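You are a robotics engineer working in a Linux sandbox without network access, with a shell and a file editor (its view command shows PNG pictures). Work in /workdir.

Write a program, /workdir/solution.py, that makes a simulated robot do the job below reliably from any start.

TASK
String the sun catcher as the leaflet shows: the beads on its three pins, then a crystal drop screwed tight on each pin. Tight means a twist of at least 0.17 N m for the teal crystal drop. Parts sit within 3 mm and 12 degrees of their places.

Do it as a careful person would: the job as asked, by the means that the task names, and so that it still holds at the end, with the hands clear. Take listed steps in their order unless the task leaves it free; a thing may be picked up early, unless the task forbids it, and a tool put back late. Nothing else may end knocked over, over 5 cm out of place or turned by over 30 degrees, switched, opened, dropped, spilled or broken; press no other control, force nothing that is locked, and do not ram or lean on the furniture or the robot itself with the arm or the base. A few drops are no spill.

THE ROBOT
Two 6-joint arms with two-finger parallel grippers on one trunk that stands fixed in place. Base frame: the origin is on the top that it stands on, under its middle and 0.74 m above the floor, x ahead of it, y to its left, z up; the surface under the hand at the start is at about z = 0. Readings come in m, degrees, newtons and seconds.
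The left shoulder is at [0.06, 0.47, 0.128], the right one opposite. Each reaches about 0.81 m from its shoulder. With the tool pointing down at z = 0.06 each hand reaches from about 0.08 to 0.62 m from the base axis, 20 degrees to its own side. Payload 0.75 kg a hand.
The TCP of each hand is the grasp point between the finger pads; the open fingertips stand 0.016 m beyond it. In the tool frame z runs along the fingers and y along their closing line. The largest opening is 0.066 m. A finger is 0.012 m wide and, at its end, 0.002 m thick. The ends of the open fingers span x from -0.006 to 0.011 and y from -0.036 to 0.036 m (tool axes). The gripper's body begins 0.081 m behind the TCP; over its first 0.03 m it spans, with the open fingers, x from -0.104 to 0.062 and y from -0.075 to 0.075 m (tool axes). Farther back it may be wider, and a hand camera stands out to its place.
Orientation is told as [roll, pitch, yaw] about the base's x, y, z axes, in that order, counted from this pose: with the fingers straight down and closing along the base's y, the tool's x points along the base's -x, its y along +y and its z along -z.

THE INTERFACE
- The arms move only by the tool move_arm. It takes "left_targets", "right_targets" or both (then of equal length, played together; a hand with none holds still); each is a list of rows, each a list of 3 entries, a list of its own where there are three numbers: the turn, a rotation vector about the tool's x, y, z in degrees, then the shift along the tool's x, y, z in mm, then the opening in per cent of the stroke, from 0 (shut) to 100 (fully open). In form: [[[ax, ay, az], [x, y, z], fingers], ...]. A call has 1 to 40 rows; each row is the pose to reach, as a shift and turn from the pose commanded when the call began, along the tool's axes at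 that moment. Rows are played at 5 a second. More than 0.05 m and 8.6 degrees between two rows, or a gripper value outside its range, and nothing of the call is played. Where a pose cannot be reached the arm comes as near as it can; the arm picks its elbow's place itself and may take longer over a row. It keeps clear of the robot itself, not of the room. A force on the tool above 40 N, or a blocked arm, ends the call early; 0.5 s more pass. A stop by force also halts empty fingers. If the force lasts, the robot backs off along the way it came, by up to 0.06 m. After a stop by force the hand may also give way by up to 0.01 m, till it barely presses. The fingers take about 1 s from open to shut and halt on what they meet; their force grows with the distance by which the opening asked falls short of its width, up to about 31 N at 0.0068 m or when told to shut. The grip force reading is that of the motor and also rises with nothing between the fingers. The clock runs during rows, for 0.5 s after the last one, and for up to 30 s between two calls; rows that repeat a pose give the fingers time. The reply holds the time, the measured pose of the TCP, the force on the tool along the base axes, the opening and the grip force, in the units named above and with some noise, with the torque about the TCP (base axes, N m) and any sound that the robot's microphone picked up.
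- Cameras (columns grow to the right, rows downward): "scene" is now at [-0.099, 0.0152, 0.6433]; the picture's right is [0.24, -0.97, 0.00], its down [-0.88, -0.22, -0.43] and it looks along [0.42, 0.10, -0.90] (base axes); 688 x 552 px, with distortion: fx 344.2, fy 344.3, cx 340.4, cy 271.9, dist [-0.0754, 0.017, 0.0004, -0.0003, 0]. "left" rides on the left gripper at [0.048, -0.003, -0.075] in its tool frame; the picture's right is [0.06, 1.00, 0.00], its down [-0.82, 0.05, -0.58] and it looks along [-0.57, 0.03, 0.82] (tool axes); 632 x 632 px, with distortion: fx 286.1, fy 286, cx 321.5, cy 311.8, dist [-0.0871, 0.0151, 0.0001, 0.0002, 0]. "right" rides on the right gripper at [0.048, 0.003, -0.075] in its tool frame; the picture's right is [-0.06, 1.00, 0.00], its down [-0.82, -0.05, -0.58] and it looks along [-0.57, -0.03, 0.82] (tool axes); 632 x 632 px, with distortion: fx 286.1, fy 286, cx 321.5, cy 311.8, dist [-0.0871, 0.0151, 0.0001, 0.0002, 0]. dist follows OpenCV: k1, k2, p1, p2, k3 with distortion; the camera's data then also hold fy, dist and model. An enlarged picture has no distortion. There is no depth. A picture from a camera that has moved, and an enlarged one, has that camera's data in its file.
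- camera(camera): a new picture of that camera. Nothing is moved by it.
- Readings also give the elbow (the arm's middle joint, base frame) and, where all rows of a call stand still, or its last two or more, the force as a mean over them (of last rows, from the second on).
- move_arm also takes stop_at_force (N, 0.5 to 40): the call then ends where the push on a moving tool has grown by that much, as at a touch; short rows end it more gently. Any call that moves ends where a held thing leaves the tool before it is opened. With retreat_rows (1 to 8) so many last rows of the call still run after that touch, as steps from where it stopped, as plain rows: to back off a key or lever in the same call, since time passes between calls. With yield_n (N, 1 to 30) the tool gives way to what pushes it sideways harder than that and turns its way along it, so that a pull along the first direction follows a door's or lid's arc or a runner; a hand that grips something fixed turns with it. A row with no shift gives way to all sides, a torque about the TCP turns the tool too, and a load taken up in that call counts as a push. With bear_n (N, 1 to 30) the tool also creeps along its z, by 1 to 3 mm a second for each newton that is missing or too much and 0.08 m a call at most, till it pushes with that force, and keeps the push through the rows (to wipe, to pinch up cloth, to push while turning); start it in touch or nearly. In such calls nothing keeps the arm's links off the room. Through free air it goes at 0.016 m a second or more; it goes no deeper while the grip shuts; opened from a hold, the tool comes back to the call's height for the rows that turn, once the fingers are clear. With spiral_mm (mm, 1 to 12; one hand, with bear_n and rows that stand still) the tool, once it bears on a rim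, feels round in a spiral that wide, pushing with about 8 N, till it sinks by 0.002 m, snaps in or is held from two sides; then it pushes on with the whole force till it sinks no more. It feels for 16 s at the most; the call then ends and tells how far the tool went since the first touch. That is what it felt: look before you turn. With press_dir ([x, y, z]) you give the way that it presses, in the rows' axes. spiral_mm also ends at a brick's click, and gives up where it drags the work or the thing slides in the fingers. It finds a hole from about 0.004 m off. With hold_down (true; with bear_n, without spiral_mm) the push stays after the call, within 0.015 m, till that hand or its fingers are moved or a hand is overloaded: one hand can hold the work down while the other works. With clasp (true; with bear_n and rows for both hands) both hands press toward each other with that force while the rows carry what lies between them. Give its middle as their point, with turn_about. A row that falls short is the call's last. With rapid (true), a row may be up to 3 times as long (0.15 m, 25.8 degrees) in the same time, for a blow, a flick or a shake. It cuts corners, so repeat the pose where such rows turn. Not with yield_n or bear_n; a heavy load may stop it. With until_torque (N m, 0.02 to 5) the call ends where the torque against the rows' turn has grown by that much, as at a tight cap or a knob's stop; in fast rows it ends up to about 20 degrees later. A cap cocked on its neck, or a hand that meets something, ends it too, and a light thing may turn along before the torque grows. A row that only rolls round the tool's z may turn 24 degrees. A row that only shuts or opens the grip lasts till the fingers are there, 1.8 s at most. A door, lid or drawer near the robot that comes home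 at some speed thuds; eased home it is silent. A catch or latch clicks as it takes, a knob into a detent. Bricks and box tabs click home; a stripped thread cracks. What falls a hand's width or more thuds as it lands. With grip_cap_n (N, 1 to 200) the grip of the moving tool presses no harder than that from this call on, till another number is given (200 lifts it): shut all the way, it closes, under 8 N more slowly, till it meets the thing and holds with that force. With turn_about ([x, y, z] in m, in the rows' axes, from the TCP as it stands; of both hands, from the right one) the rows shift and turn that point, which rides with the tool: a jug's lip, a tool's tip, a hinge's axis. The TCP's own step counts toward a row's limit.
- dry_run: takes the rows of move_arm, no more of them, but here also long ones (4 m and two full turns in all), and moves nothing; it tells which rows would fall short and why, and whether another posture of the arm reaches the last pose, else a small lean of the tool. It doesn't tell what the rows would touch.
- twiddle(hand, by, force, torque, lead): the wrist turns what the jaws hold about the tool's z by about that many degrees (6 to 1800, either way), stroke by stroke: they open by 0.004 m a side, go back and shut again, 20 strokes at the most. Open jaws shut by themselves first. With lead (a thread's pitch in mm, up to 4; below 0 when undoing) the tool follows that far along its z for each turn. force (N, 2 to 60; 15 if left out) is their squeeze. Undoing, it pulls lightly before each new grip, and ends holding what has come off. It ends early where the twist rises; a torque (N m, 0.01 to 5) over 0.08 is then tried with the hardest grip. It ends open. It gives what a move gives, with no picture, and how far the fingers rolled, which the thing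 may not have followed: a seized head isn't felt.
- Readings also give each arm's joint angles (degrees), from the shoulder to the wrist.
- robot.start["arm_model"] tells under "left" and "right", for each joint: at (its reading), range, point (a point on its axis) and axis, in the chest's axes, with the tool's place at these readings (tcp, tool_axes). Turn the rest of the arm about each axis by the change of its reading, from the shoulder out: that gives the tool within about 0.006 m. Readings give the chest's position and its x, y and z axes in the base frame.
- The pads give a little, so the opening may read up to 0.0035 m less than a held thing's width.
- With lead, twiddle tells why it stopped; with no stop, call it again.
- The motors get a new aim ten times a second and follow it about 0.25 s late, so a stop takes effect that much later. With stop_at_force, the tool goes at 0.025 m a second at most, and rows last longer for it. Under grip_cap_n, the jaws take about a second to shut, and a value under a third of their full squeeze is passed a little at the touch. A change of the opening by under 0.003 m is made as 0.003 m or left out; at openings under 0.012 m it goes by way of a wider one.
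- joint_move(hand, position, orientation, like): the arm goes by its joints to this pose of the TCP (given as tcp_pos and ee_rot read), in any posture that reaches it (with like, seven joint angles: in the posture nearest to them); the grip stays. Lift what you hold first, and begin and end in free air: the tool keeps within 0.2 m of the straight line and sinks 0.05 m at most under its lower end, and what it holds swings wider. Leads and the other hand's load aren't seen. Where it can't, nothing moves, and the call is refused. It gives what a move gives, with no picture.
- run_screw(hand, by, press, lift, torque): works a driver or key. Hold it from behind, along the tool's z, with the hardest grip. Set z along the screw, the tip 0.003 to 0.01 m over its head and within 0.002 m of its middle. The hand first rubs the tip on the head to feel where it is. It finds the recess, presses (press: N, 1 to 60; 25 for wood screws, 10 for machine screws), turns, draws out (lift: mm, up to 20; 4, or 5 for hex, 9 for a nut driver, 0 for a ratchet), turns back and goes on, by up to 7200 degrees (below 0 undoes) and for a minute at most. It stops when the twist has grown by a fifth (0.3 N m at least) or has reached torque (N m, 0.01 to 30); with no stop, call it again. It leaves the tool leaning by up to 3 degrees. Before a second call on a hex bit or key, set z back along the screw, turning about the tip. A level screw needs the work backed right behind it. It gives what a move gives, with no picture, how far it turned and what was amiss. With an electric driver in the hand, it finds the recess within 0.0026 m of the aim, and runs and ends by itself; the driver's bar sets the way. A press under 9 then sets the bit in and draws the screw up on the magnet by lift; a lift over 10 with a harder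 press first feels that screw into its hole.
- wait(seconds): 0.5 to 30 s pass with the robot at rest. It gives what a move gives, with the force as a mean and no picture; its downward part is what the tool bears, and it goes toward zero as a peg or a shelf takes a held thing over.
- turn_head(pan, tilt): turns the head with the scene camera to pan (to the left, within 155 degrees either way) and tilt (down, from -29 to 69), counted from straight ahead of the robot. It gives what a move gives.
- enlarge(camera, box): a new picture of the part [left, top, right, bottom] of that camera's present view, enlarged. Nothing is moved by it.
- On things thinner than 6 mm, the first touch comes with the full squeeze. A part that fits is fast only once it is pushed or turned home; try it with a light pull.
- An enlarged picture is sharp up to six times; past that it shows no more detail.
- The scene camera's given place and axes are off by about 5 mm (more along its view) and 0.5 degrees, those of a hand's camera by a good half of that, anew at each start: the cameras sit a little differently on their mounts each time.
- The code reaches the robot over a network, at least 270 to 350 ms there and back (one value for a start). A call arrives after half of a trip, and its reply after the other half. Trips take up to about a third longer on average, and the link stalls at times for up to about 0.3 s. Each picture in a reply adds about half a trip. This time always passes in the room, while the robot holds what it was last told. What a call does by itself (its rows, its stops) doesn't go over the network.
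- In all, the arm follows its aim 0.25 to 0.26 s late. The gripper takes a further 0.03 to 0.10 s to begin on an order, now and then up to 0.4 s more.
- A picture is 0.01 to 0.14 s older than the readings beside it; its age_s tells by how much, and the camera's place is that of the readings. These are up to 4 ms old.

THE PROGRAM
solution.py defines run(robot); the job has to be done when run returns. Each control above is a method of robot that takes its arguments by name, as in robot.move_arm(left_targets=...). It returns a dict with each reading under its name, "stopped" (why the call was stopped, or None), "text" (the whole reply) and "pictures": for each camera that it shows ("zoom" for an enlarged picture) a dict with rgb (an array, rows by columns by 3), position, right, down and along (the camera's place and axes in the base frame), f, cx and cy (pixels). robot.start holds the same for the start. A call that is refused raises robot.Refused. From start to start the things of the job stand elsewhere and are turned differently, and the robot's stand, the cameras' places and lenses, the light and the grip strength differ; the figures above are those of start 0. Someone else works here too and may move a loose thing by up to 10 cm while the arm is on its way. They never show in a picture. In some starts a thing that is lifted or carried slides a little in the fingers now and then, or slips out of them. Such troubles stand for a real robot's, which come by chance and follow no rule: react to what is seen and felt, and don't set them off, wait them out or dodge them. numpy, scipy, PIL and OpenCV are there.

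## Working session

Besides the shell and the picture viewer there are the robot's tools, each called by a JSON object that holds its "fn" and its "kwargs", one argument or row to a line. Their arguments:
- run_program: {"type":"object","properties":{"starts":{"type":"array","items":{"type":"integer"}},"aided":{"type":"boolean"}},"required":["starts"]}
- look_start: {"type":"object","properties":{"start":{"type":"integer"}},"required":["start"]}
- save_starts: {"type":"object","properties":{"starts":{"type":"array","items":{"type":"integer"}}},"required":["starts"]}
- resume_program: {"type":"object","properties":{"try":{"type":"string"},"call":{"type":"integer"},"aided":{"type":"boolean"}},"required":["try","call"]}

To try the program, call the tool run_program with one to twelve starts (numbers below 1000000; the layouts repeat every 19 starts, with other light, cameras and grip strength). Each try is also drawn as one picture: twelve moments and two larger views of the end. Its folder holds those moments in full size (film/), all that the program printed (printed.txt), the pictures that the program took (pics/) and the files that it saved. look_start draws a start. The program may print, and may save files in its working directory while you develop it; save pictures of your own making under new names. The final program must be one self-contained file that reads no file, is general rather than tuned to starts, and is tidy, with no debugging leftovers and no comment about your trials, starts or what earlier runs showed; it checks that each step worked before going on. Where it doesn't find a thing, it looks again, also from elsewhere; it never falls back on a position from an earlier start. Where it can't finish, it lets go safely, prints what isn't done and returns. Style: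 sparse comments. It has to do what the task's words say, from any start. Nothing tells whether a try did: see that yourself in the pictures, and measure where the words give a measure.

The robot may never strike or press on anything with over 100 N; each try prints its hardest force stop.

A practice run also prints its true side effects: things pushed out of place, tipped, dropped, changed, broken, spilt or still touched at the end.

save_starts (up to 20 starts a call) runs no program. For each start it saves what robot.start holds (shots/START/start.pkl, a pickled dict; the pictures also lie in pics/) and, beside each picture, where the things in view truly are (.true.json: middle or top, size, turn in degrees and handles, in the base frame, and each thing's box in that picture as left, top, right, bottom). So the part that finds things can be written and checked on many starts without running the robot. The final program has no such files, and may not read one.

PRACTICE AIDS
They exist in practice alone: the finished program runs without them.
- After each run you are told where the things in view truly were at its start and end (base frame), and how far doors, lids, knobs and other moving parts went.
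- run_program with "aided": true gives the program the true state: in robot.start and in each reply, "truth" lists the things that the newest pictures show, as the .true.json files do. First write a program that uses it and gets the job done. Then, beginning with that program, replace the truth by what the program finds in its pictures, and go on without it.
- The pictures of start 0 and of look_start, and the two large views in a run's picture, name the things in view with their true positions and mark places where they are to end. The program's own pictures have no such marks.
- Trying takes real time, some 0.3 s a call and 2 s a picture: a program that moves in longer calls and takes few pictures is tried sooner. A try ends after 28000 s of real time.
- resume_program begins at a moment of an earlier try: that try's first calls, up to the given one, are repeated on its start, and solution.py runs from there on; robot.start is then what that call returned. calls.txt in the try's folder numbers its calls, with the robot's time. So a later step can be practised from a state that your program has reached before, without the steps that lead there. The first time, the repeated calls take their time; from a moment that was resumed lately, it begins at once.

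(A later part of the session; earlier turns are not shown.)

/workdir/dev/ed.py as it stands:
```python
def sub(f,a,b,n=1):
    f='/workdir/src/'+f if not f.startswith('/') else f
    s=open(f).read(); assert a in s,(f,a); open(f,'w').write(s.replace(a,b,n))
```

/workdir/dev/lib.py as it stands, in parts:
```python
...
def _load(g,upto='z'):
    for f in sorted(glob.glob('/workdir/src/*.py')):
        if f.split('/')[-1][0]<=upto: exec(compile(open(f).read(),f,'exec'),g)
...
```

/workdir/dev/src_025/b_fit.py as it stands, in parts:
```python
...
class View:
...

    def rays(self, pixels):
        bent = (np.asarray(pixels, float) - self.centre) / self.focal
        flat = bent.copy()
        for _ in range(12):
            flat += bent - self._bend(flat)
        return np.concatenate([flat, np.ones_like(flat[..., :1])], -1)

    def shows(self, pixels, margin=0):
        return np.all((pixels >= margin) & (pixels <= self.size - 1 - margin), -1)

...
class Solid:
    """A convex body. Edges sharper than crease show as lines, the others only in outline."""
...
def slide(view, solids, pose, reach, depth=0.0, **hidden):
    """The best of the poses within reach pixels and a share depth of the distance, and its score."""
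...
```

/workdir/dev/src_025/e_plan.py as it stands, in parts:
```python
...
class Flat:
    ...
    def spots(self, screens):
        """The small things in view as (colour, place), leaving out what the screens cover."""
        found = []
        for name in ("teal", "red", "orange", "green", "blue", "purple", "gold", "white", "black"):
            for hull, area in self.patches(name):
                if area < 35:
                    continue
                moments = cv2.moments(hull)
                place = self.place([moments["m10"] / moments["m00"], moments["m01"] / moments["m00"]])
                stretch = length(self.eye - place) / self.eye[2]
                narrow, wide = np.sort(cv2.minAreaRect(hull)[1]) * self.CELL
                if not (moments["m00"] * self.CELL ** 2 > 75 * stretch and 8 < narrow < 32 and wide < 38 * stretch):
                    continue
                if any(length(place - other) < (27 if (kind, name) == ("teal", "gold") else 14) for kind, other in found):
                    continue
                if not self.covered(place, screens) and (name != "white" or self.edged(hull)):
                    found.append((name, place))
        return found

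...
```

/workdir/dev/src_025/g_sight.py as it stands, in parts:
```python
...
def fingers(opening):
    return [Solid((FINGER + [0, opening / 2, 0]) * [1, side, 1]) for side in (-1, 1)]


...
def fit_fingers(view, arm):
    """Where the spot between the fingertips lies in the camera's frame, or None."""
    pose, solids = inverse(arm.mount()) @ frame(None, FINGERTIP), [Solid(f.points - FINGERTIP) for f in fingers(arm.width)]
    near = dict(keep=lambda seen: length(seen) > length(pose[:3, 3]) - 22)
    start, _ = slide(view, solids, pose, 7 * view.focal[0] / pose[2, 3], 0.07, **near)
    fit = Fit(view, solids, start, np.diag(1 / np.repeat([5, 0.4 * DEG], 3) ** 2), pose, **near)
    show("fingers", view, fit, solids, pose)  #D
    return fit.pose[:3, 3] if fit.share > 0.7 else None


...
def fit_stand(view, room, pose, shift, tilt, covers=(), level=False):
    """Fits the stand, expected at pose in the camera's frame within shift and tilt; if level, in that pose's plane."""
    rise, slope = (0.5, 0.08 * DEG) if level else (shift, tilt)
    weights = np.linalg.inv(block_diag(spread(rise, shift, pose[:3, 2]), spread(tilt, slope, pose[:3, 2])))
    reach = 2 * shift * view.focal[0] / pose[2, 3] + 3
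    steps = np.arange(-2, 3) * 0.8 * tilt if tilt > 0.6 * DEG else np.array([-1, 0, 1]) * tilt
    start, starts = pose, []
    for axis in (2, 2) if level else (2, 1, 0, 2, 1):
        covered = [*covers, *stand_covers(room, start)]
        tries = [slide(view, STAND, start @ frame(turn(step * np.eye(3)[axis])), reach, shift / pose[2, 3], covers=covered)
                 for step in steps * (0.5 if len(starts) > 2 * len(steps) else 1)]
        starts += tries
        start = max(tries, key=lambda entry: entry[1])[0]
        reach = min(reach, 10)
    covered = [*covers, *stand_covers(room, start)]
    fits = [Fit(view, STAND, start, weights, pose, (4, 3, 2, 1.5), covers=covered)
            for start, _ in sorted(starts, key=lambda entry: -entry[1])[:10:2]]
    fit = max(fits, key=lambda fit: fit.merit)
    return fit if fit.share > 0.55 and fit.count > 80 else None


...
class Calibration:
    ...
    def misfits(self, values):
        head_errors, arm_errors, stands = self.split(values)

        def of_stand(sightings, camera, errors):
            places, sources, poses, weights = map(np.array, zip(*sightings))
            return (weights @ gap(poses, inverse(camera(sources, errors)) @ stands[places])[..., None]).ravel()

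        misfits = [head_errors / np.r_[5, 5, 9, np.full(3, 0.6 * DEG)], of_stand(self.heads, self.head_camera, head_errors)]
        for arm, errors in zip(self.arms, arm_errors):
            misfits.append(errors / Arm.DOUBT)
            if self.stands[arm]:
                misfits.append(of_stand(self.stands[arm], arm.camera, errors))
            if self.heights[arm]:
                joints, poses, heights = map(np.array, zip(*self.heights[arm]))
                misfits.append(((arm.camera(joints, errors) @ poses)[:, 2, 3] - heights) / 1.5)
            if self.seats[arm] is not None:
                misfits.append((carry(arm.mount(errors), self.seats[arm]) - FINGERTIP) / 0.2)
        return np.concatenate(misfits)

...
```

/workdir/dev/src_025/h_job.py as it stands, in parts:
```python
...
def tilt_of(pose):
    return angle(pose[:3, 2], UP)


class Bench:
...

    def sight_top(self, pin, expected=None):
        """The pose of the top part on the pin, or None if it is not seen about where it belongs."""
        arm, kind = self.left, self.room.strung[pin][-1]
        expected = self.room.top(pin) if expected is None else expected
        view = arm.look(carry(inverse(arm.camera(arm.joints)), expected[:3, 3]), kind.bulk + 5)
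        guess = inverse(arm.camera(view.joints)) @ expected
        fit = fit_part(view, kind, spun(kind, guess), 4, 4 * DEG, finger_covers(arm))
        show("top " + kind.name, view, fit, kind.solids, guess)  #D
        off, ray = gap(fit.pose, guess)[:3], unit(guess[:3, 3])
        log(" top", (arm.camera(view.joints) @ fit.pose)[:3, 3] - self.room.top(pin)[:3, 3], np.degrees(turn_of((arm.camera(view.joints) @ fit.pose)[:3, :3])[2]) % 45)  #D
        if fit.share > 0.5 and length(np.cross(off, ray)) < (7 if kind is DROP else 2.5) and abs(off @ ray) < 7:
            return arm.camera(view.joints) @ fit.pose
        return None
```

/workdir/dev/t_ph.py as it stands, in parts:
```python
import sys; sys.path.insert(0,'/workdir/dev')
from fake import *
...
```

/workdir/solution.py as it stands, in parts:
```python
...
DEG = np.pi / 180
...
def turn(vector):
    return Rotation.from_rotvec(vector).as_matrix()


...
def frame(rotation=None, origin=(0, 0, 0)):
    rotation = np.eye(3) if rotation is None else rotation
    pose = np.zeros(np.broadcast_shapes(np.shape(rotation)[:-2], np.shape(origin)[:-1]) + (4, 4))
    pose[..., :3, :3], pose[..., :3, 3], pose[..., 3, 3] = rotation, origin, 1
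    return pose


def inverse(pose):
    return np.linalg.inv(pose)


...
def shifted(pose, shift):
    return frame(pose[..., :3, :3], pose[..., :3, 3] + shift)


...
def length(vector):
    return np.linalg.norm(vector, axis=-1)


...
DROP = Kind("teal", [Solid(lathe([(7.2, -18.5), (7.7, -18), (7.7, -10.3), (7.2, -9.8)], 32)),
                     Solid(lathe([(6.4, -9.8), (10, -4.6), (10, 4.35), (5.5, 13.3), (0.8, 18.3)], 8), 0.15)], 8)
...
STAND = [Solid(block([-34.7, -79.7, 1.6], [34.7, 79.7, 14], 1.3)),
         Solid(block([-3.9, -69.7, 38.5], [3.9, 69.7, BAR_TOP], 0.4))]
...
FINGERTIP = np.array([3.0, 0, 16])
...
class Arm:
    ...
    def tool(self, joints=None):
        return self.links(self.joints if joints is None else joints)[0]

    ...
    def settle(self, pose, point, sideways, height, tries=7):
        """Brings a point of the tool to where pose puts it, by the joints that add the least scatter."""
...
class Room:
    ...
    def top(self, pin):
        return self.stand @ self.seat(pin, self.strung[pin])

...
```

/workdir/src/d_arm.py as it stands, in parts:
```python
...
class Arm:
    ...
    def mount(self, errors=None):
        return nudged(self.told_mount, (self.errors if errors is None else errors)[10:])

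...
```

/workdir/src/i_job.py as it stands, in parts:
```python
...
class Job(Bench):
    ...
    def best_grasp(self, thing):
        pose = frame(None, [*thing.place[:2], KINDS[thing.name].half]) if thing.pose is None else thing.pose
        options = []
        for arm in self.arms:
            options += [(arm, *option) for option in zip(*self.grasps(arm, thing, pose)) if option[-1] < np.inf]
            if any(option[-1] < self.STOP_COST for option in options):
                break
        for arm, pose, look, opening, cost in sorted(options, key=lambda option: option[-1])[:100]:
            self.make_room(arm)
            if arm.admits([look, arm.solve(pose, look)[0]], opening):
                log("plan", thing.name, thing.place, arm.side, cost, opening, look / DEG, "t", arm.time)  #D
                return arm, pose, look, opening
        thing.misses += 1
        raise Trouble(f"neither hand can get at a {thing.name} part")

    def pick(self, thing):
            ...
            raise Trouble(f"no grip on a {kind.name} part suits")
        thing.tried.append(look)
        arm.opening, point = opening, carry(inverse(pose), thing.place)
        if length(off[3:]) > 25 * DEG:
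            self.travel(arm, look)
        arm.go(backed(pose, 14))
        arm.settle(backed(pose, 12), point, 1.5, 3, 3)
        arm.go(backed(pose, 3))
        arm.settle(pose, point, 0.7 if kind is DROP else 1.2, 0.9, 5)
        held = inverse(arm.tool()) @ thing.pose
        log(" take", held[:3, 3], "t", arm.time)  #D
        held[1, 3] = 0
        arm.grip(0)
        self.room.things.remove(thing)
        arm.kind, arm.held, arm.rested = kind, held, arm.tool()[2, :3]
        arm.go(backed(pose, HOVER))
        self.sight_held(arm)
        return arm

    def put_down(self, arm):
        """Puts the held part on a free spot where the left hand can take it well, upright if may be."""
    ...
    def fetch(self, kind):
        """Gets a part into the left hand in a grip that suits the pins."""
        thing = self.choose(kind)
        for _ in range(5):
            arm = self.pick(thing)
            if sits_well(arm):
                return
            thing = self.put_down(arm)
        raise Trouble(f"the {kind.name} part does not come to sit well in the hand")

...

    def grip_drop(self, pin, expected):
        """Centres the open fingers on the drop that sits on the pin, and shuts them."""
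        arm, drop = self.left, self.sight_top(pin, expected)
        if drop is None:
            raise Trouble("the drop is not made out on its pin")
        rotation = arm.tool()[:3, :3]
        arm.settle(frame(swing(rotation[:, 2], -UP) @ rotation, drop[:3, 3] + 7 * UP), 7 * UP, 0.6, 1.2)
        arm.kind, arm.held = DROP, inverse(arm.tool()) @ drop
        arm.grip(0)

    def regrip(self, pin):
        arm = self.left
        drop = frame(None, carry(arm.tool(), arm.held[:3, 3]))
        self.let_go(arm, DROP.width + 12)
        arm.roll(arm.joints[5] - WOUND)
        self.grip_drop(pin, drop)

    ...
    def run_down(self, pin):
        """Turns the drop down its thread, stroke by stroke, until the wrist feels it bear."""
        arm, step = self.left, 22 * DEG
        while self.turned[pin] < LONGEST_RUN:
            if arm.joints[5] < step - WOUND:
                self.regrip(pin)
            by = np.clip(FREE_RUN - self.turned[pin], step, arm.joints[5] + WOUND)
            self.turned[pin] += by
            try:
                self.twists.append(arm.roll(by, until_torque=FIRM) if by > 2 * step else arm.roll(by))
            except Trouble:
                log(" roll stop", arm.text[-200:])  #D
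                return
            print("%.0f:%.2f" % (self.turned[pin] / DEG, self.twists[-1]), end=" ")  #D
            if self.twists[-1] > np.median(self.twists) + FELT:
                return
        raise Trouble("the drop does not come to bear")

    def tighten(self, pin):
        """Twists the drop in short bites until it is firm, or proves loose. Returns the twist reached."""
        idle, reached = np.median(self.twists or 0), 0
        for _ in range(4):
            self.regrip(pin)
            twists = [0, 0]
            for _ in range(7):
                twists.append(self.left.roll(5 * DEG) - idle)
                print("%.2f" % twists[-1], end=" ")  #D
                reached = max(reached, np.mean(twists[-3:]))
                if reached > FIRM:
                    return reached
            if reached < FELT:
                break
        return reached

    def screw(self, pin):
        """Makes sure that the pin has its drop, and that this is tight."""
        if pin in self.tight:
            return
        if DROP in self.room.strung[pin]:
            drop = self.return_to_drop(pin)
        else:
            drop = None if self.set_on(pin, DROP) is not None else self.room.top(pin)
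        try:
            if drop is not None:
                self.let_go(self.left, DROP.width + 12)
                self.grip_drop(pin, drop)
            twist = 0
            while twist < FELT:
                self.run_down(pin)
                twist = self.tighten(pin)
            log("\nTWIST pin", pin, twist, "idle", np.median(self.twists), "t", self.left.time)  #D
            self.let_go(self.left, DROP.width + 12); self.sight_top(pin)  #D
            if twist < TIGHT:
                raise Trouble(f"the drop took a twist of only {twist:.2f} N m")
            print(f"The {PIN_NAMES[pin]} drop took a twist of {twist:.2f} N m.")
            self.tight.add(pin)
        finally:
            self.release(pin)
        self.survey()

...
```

```bash
cd /workdir && cat > /tmp/e7.py <<'EOF'
import sys; sys.path.insert(0,'/workdir/dev')
from ed import sub
sub('h_job.py','''    def sight_top(self, pin, expected=None):
        """The pose of the top part on the pin, or None if it is not seen about where it belongs."""
        arm, kind = self.left, self.room.strung[pin][-1]
        expected = self.room.top(pin) if expected is None else expected
''','''    def sight_top(self, pin):
        return self.sight_part(self.left, self.room.strung[pin][-1], self.room.top(pin))

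    def sight_part(self, arm, kind, expected):
        """The pose of a part, or None if it is not seen about where it is expected."""
''')
sub('h_job.py','[:3, 3] - self.room.top(pin)[:3, 3], np.degrees','[:3, 3] - expected[:3, 3], np.degrees')
sub('i_job.py','arm, drop = self.left, self.sight_top(pin, expected)','arm, drop = self.left, self.sight_part(self.left, DROP, expected)')
sub('i_job.py','def grip_drop(self, pin, expected):','def grip_drop(self, expected):')
sub('i_job.py','self.grip_drop(pin, drop)','self.grip_drop(drop)',5)
sub('i_job.py','def regrip(self, pin):','def regrip(self):')
sub('i_job.py','self.regrip(pin)','self.regrip()',5)
sub('i_job.py','def tighten(self, pin):','def tighten(self):')
sub('i_job.py','self.tighten(pin)','self.tighten()')
sub('i_job.py','''        arm.settle(pose, point, 0.7 if kind is DROP else 1.2, 0.9, 5)
        held = inverse(arm.tool()) @ thing.pose
''','''        arm.settle(pose, point, 1.2, 0.9, 5)
        if kind is DROP and tilt_of(thing.pose) < 15 * DEG:
            # An upright drop has to sit on the wrist's axis, so it gets a last look from close by.
            seen = self.sight_part(arm, kind, thing.pose)
            shift = 0 if seen is None else (seen - thing.pose)[:3, 3] * [1, 1, 0]
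            pose, thing.pose = shifted(pose, shift), shifted(thing.pose, shift)
            arm.settle(pose, point, 0.7, 0.9, 4)
        held = inverse(arm.tool()) @ thing.pose
''')
sub('i_job.py','''            thing = self.put_down(arm)
        raise''','''            tried, thing = thing.tried, self.put_down(arm)
            thing.tried = tried
        raise''')
EOF
python3 /tmp/e7.py; dev/build.sh final; awk 'length>120{print FILENAME":"NR": "length}' solution.py; grep -nE "log\(|show\(|print\(|trace\(|\.text|\.time|\.force" solution.py; python3 - <<'EOF'
import ast,re,collections
s=open('/workdir/solution.py').read(); t=ast.parse(s); words=collections.Counter(re.findall(r'[A-Za-z_]\w*',s))
names=[n.name for n in ast.walk(t) if isinstance(n,(ast.FunctionDef,ast.ClassDef))]+[a.asname or a.name for n in ast.walk(t) if isinstance(n,(ast.Import,ast.ImportFrom)) for a in n.names]+[x.id for n in ast.walk(t) if isinstance(n,ast.Assign) for tg in n.targets for x in ast.walk(tg) if isinstance(x,ast.Name)]+[x.attr for n in ast.walk(t) if isinstance(n,ast.Assign) for tg in n.targets for x in ast.walk(tg) if isinstance(x,ast.Attribute)]
print(sorted({n for n in names if words[n]<2}))
for f in ast.walk(t):
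    if isinstance(f,ast.FunctionDef):
        loads={x.id for x in ast.walk(f) if isinstance(x,ast.Name) and isinstance(x.ctx,ast.Load)}
        st={x.id for x in ast.walk(f) if isinstance(x,ast.Name) and isinstance(x.ctx,ast.Store)}|{a.arg for a in f.args.args}
        u=st-loads-{'_','self'}
        if u: print(f.name,u)
EOF
grep -n "^# ---" -B3 solution.py | grep -vE "^[0-9]+-$|^--$" | cut -c1-90
```

```text
1812 solution.py
solution.py:721: 122
solution.py:966: 123
solution.py:987: 123
solution.py:1084: 124
146:            logs = cv2.GaussianBlur(np.log(self.rgb.astype(np.float32) + 25), (0, 0), 0.9)
504:        self.force = np.array(reply[self.side + "_ft_force"])
679:        self.brightness = np.log(rgb.mean(2, dtype=np.float32) + 8)
681:        logs = np.log((rgb + np.float32(8)) / (top + np.float32(8)))
1749:            print(f"The {PIN_NAMES[pin]} drop took a twist of {twist:.2f} N m.")
1784:                print(f"Trouble: {trouble}.")
1792:                print(f"Trouble: {trouble}.")
1812:    print("\n".join(job.undone()) or "The sun catcher is strung and its drops are tight.")
['rays', 'run']
best_grasp {'cost'}
16-DOWNWARD = np.diag([-1.0, 1.0, -1.0])
19:# ---------------------------------------------------------------- geometry
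100-    return along ** 2 * part + across ** 2 * (np.eye(3) - part)
103:# ---------------------------------------------------------------- fitting shapes to p
342:# ---------------------------------------------------------------- the kit
396-                       [[-106, -23, -132], [-58, 23, -88]], [[-60, -25, -150], [24, 25
397-                       [[-42, -42, -235], [42, 42, -140]]], float)
399:# ---------------------------------------------------------------- the arms
652-    box = [int(n) for n in np.r_[low, low + size]]
653-    return View(robot.enlarge(camera=camera, box=box)["pictures"]["zoom"])
655:# ---------------------------------------------------------------- finding things on t
777-                step[:, max(int(best[1][0, 1] / 2) - 10, 0):int(best[1][1, 1] / 2) + 1
778-        return feet
780:# ---------------------------------------------------------------- keeping clear
951-            narrow.append((spare, rows))
952-    yield from (rows for _, rows in sorted(narrow, key=lambda way: -way[0]))
954:# ---------------------------------------------------------------- close looks and cal
1100-        self.head_errors, (self.arms[0].errors, self.arms[1].errors), stands = self.s
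1101-        self.places, self.room.stand = values[38:].reshape(-1, 3), stands[-1]
1103:# ---------------------------------------------------------------- getting about and 
1323-            return arm.camera(view.joints) @ fit.pose
1324-        return None
1326:# ---------------------------------------------------------------- the job
```

```bash
cd /workdir && sed -n '721p;966p;987p;1084p' solution.py; cat > /tmp/e8.py <<'EOF'
import sys,glob,re; sys.path.insert(0,'/workdir/dev')
from ed import sub
s=open('/workdir/src/b_fit.py').read(); a=s.index('    def rays(self'); b=s.index('    def shows(self')
open('/workdir/src/b_fit.py','w').write(s[:a]+s[b:])
open('/workdir/dev/debug.py','a').write('\nclass _V:\n'+s[a:b]+'View.rays=_V.rays\n')
sub('d_arm.py','self.force = np.array(reply[self.side + "_ft_force"])','self.force = np.array(reply[self.side + "_ft_force"])  #D')
sub('i_job.py','for arm, pose, look, opening, cost in sorted','for arm, pose, look, opening, _ in sorted')
sub('i_job.py','arm.side, cost, opening, look / DEG','arm.side, _, opening, look / DEG')
sub('e_plan.py','''                if any(length(place - other) < (27 if (kind, name) == ("teal", "gold") else 14) for kind, other in found):
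                    continue
''','''                # A gold patch beside a drop is its collar.
                apart = {"teal": 27} if name == "gold" else {}
                if any(length(place - other) < apart.get(kind, 14) for kind, other in found):
                    continue
''')
sub('g_sight.py','''    pose, solids = inverse(arm.mount()) @ frame(None, FINGERTIP), [Solid(f.points - FINGERTIP) for f in fingers(arm.width)]
''','''    pose = inverse(arm.mount()) @ frame(None, FINGERTIP)
    solids = [Solid(finger.points - FINGERTIP) for finger in fingers(arm.width)]
''')
sub('g_sight.py','''        tries = [slide(view, STAND, start @ frame(turn(step * np.eye(3)[axis])), reach, shift / pose[2, 3], covers=covered)
                 for step in steps * (0.5 if len(starts) > 2 * len(steps) else 1)]
''','''        turns = frame(turn(np.outer(steps, np.eye(3)[axis]) * (0.5 if len(starts) > 2 * len(steps) else 1)))
        tries = [slide(view, STAND, turned, reach, shift / pose[2, 3], covers=covered) for turned in start @ turns]
''')
sub('g_sight.py','''        misfits = [head_errors / np.r_[5, 5, 9, np.full(3, 0.6 * DEG)], of_stand(self.heads, self.head_camera, head_errors)]
''','''        misfits = [head_errors / np.r_[5, 5, 9, np.full(3, 0.6 * DEG)],
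                   of_stand(self.heads, self.head_camera, head_errors)]
''')
for i,f in enumerate(sorted(glob.glob('/workdir/src/*.py'))):
    s=open(f).read().strip('\n')+'\n'
    open(f,'w').write(s if i==0 else '\n\n'+s)
EOF
python3 /tmp/e8.py; dev/build.sh final; awk 'length>120{print NR": "length}' solution.py; grep -nE "^\s*#" solution.py | grep -v "# ---" | cut -c1-140; grep -nE "open\(|pickle|truth|import os" solution.py; cp solution.py dev/final_026.py
```

```text
                if any(length(place - other) < (27 if (kind, name) == ("teal", "gold") else 14) for kind, other in found):
    pose, solids = inverse(arm.mount()) @ frame(None, FINGERTIP), [Solid(f.points - FINGERTIP) for f in fingers(arm.width)]
        tries = [slide(view, STAND, start @ frame(turn(step * np.eye(3)[axis])), reach, shift / pose[2, 3], covers=covered)
        misfits = [head_errors / np.r_[5, 5, 9, np.full(3, 0.6 * DEG)], of_stand(self.heads, self.head_camera, head_errors)]
1813 solution.py
182:        # Both rims show where the line of sight passes right through the hole.
427:        # Joint offsets, joint give under load, and the camera's seat.
429:        # For each joint: how far its command rests from it, and the half width of its friction band.
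433:        # What the hand holds, its pose, and which way was up when it lay, in the tool's frame.
562:        # A short turn is read at once, before the pads creep; a long one first comes to rest.
650:# Name: hue (degrees), the hue's leeway, least saturation, greatest saturation, lightness range.
714:                # A gold patch beside a drop is its collar.
873:        # Round a thing that is hard to get at, the margins shrink and its neighbours may be brushed.
1044:        # x, y and yaw of each place where the stand has stood; a sighting names its place by number.
1332:# A drop runs freely down its thread for at least this far, and must bear before the second.
1334:# Twists in N m beyond the idle wrist's: first felt, tight with a margin for the reading, aimed at.
1345:        # Where the fingers cannot get square across a lying part, they take it askew or by its ends.
1357:    # A leaning hand takes a low part nearer to the fingers' lower edge.
1390:        # Whether the last bead was seen to go on its pin.
1393:        # How far each drop was turned, what the wrist bore while drops ran down, the finished pins.
1396:    # -- picking up and putting down
1455:            # An upright drop has to sit on the wrist's axis, so it gets a last look from close by.
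1507:        # Barely open at first, so that a part that would roll comes to rest between the fingers.
1538:    # -- at the pins
1664:    # -- the drops
1756:    # -- the whole
1809:        # The middle drop goes on last: it would be in the way of the hand turning over a side pin.
```

{"fn": "run_program", "kwargs": {
  "starts": [51]
}}

```text
start 51: the program ran to its end; ended at 1960 s after 1300 calls; force stops 0; side effects: none; picture: runs/026_start51/film.png
truly, at the start (base frame, m): gold spacer bead middle [0.493, 0.362, 0.005], turned -50.0 degrees; blue barrel bead middle [0.202, 0.154, 0.01], turned -165.0 degrees; white pearl bead middle [0.076, -0.026, 0.008], turned 14.0 degrees; green faceted bead middle [0.124, -0.061, 0.008], turned 101.0 degrees; gold spacer bead middle [0.19, 0.115, 0.005], turned -1.0 degrees; red round bead middle [0.211, -0.019, 0.009], turned -55.0 degrees; white pearl bead middle [0.135, -0.16, 0.008], turned 65.0 degrees; orange faceted bead middle [0.447, 0.289, 0.01], turned 5.0 degrees; white pearl bead middle [0.411, 0.015, 0.008], turned -7.0 degrees; blue barrel bead middle [0.151, -0.01, 0.01], turned 93.0 degrees; green faceted bead middle [0.109, 0.119, 0.008], turned 134.0 degrees; gold spacer bead middle [0.252, 0.388, 0.005], turned -159.0 degrees; blue barrel bead middle [0.157, -0.114, 0.01], turned 120.0 degrees; white pearl bead middle [0.213, -0.122, 0.008], turned 156.0 degrees; green faceted bead middle [0.242, 0.285, 0.008], turned -45.0 degrees; teal crystal drop middle [0.047, -0.073, 0.01], turned 20.0 degrees
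truly, at the end (base frame, m): gold spacer bead middle [0.288, 0.008, 0.051], turned 150.0 degrees; blue barrel bead middle [0.295, 0.062, 0.132], turned -159.0 degrees; white pearl bead middle [0.295, 0.063, 0.08], turned 144.0 degrees; green faceted bead middle [0.289, 0.008, 0.098], turned 48.0 degrees; gold spacer bead middle [0.301, 0.117, 0.051], turned 135.0 degrees; red round bead middle [0.295, 0.062, 0.064], turned -93.0 degrees; white pearl bead middle [0.289, 0.008, 0.083], turned 112.0 degrees; orange faceted bead middle [0.295, 0.062, 0.097], turned 29.0 degrees; white pearl bead middle [0.295, 0.062, 0.114], turned 11.0 degrees; blue barrel bead middle [0.3, 0.117, 0.066], turned 92.0 degrees; green faceted bead middle [0.3, 0.117, 0.098], turned 155.0 degrees; gold spacer bead middle [0.296, 0.062, 0.051], turned 177.0 degrees; blue barrel bead middle [0.289, 0.008, 0.066], turned 158.0 degrees; white pearl bead middle [0.3, 0.117, 0.083], turned 132.0 degrees; green faceted bead middle [0.296, 0.062, 0.149], turned -69.0 degrees; teal crystal drop middle [0.295, 0.062, 0.175], turned 5.0 degrees
The left drop took a twist of 0.29 N m.
The right drop took a twist of 0.26 N m.
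The middle drop took a twist of 0.28 N m.
The sun catcher is strung and its drops are tight.
```

```bash
cd /workdir && cmp solution.py dev/final_026.py && echo same
```

```text
same
```

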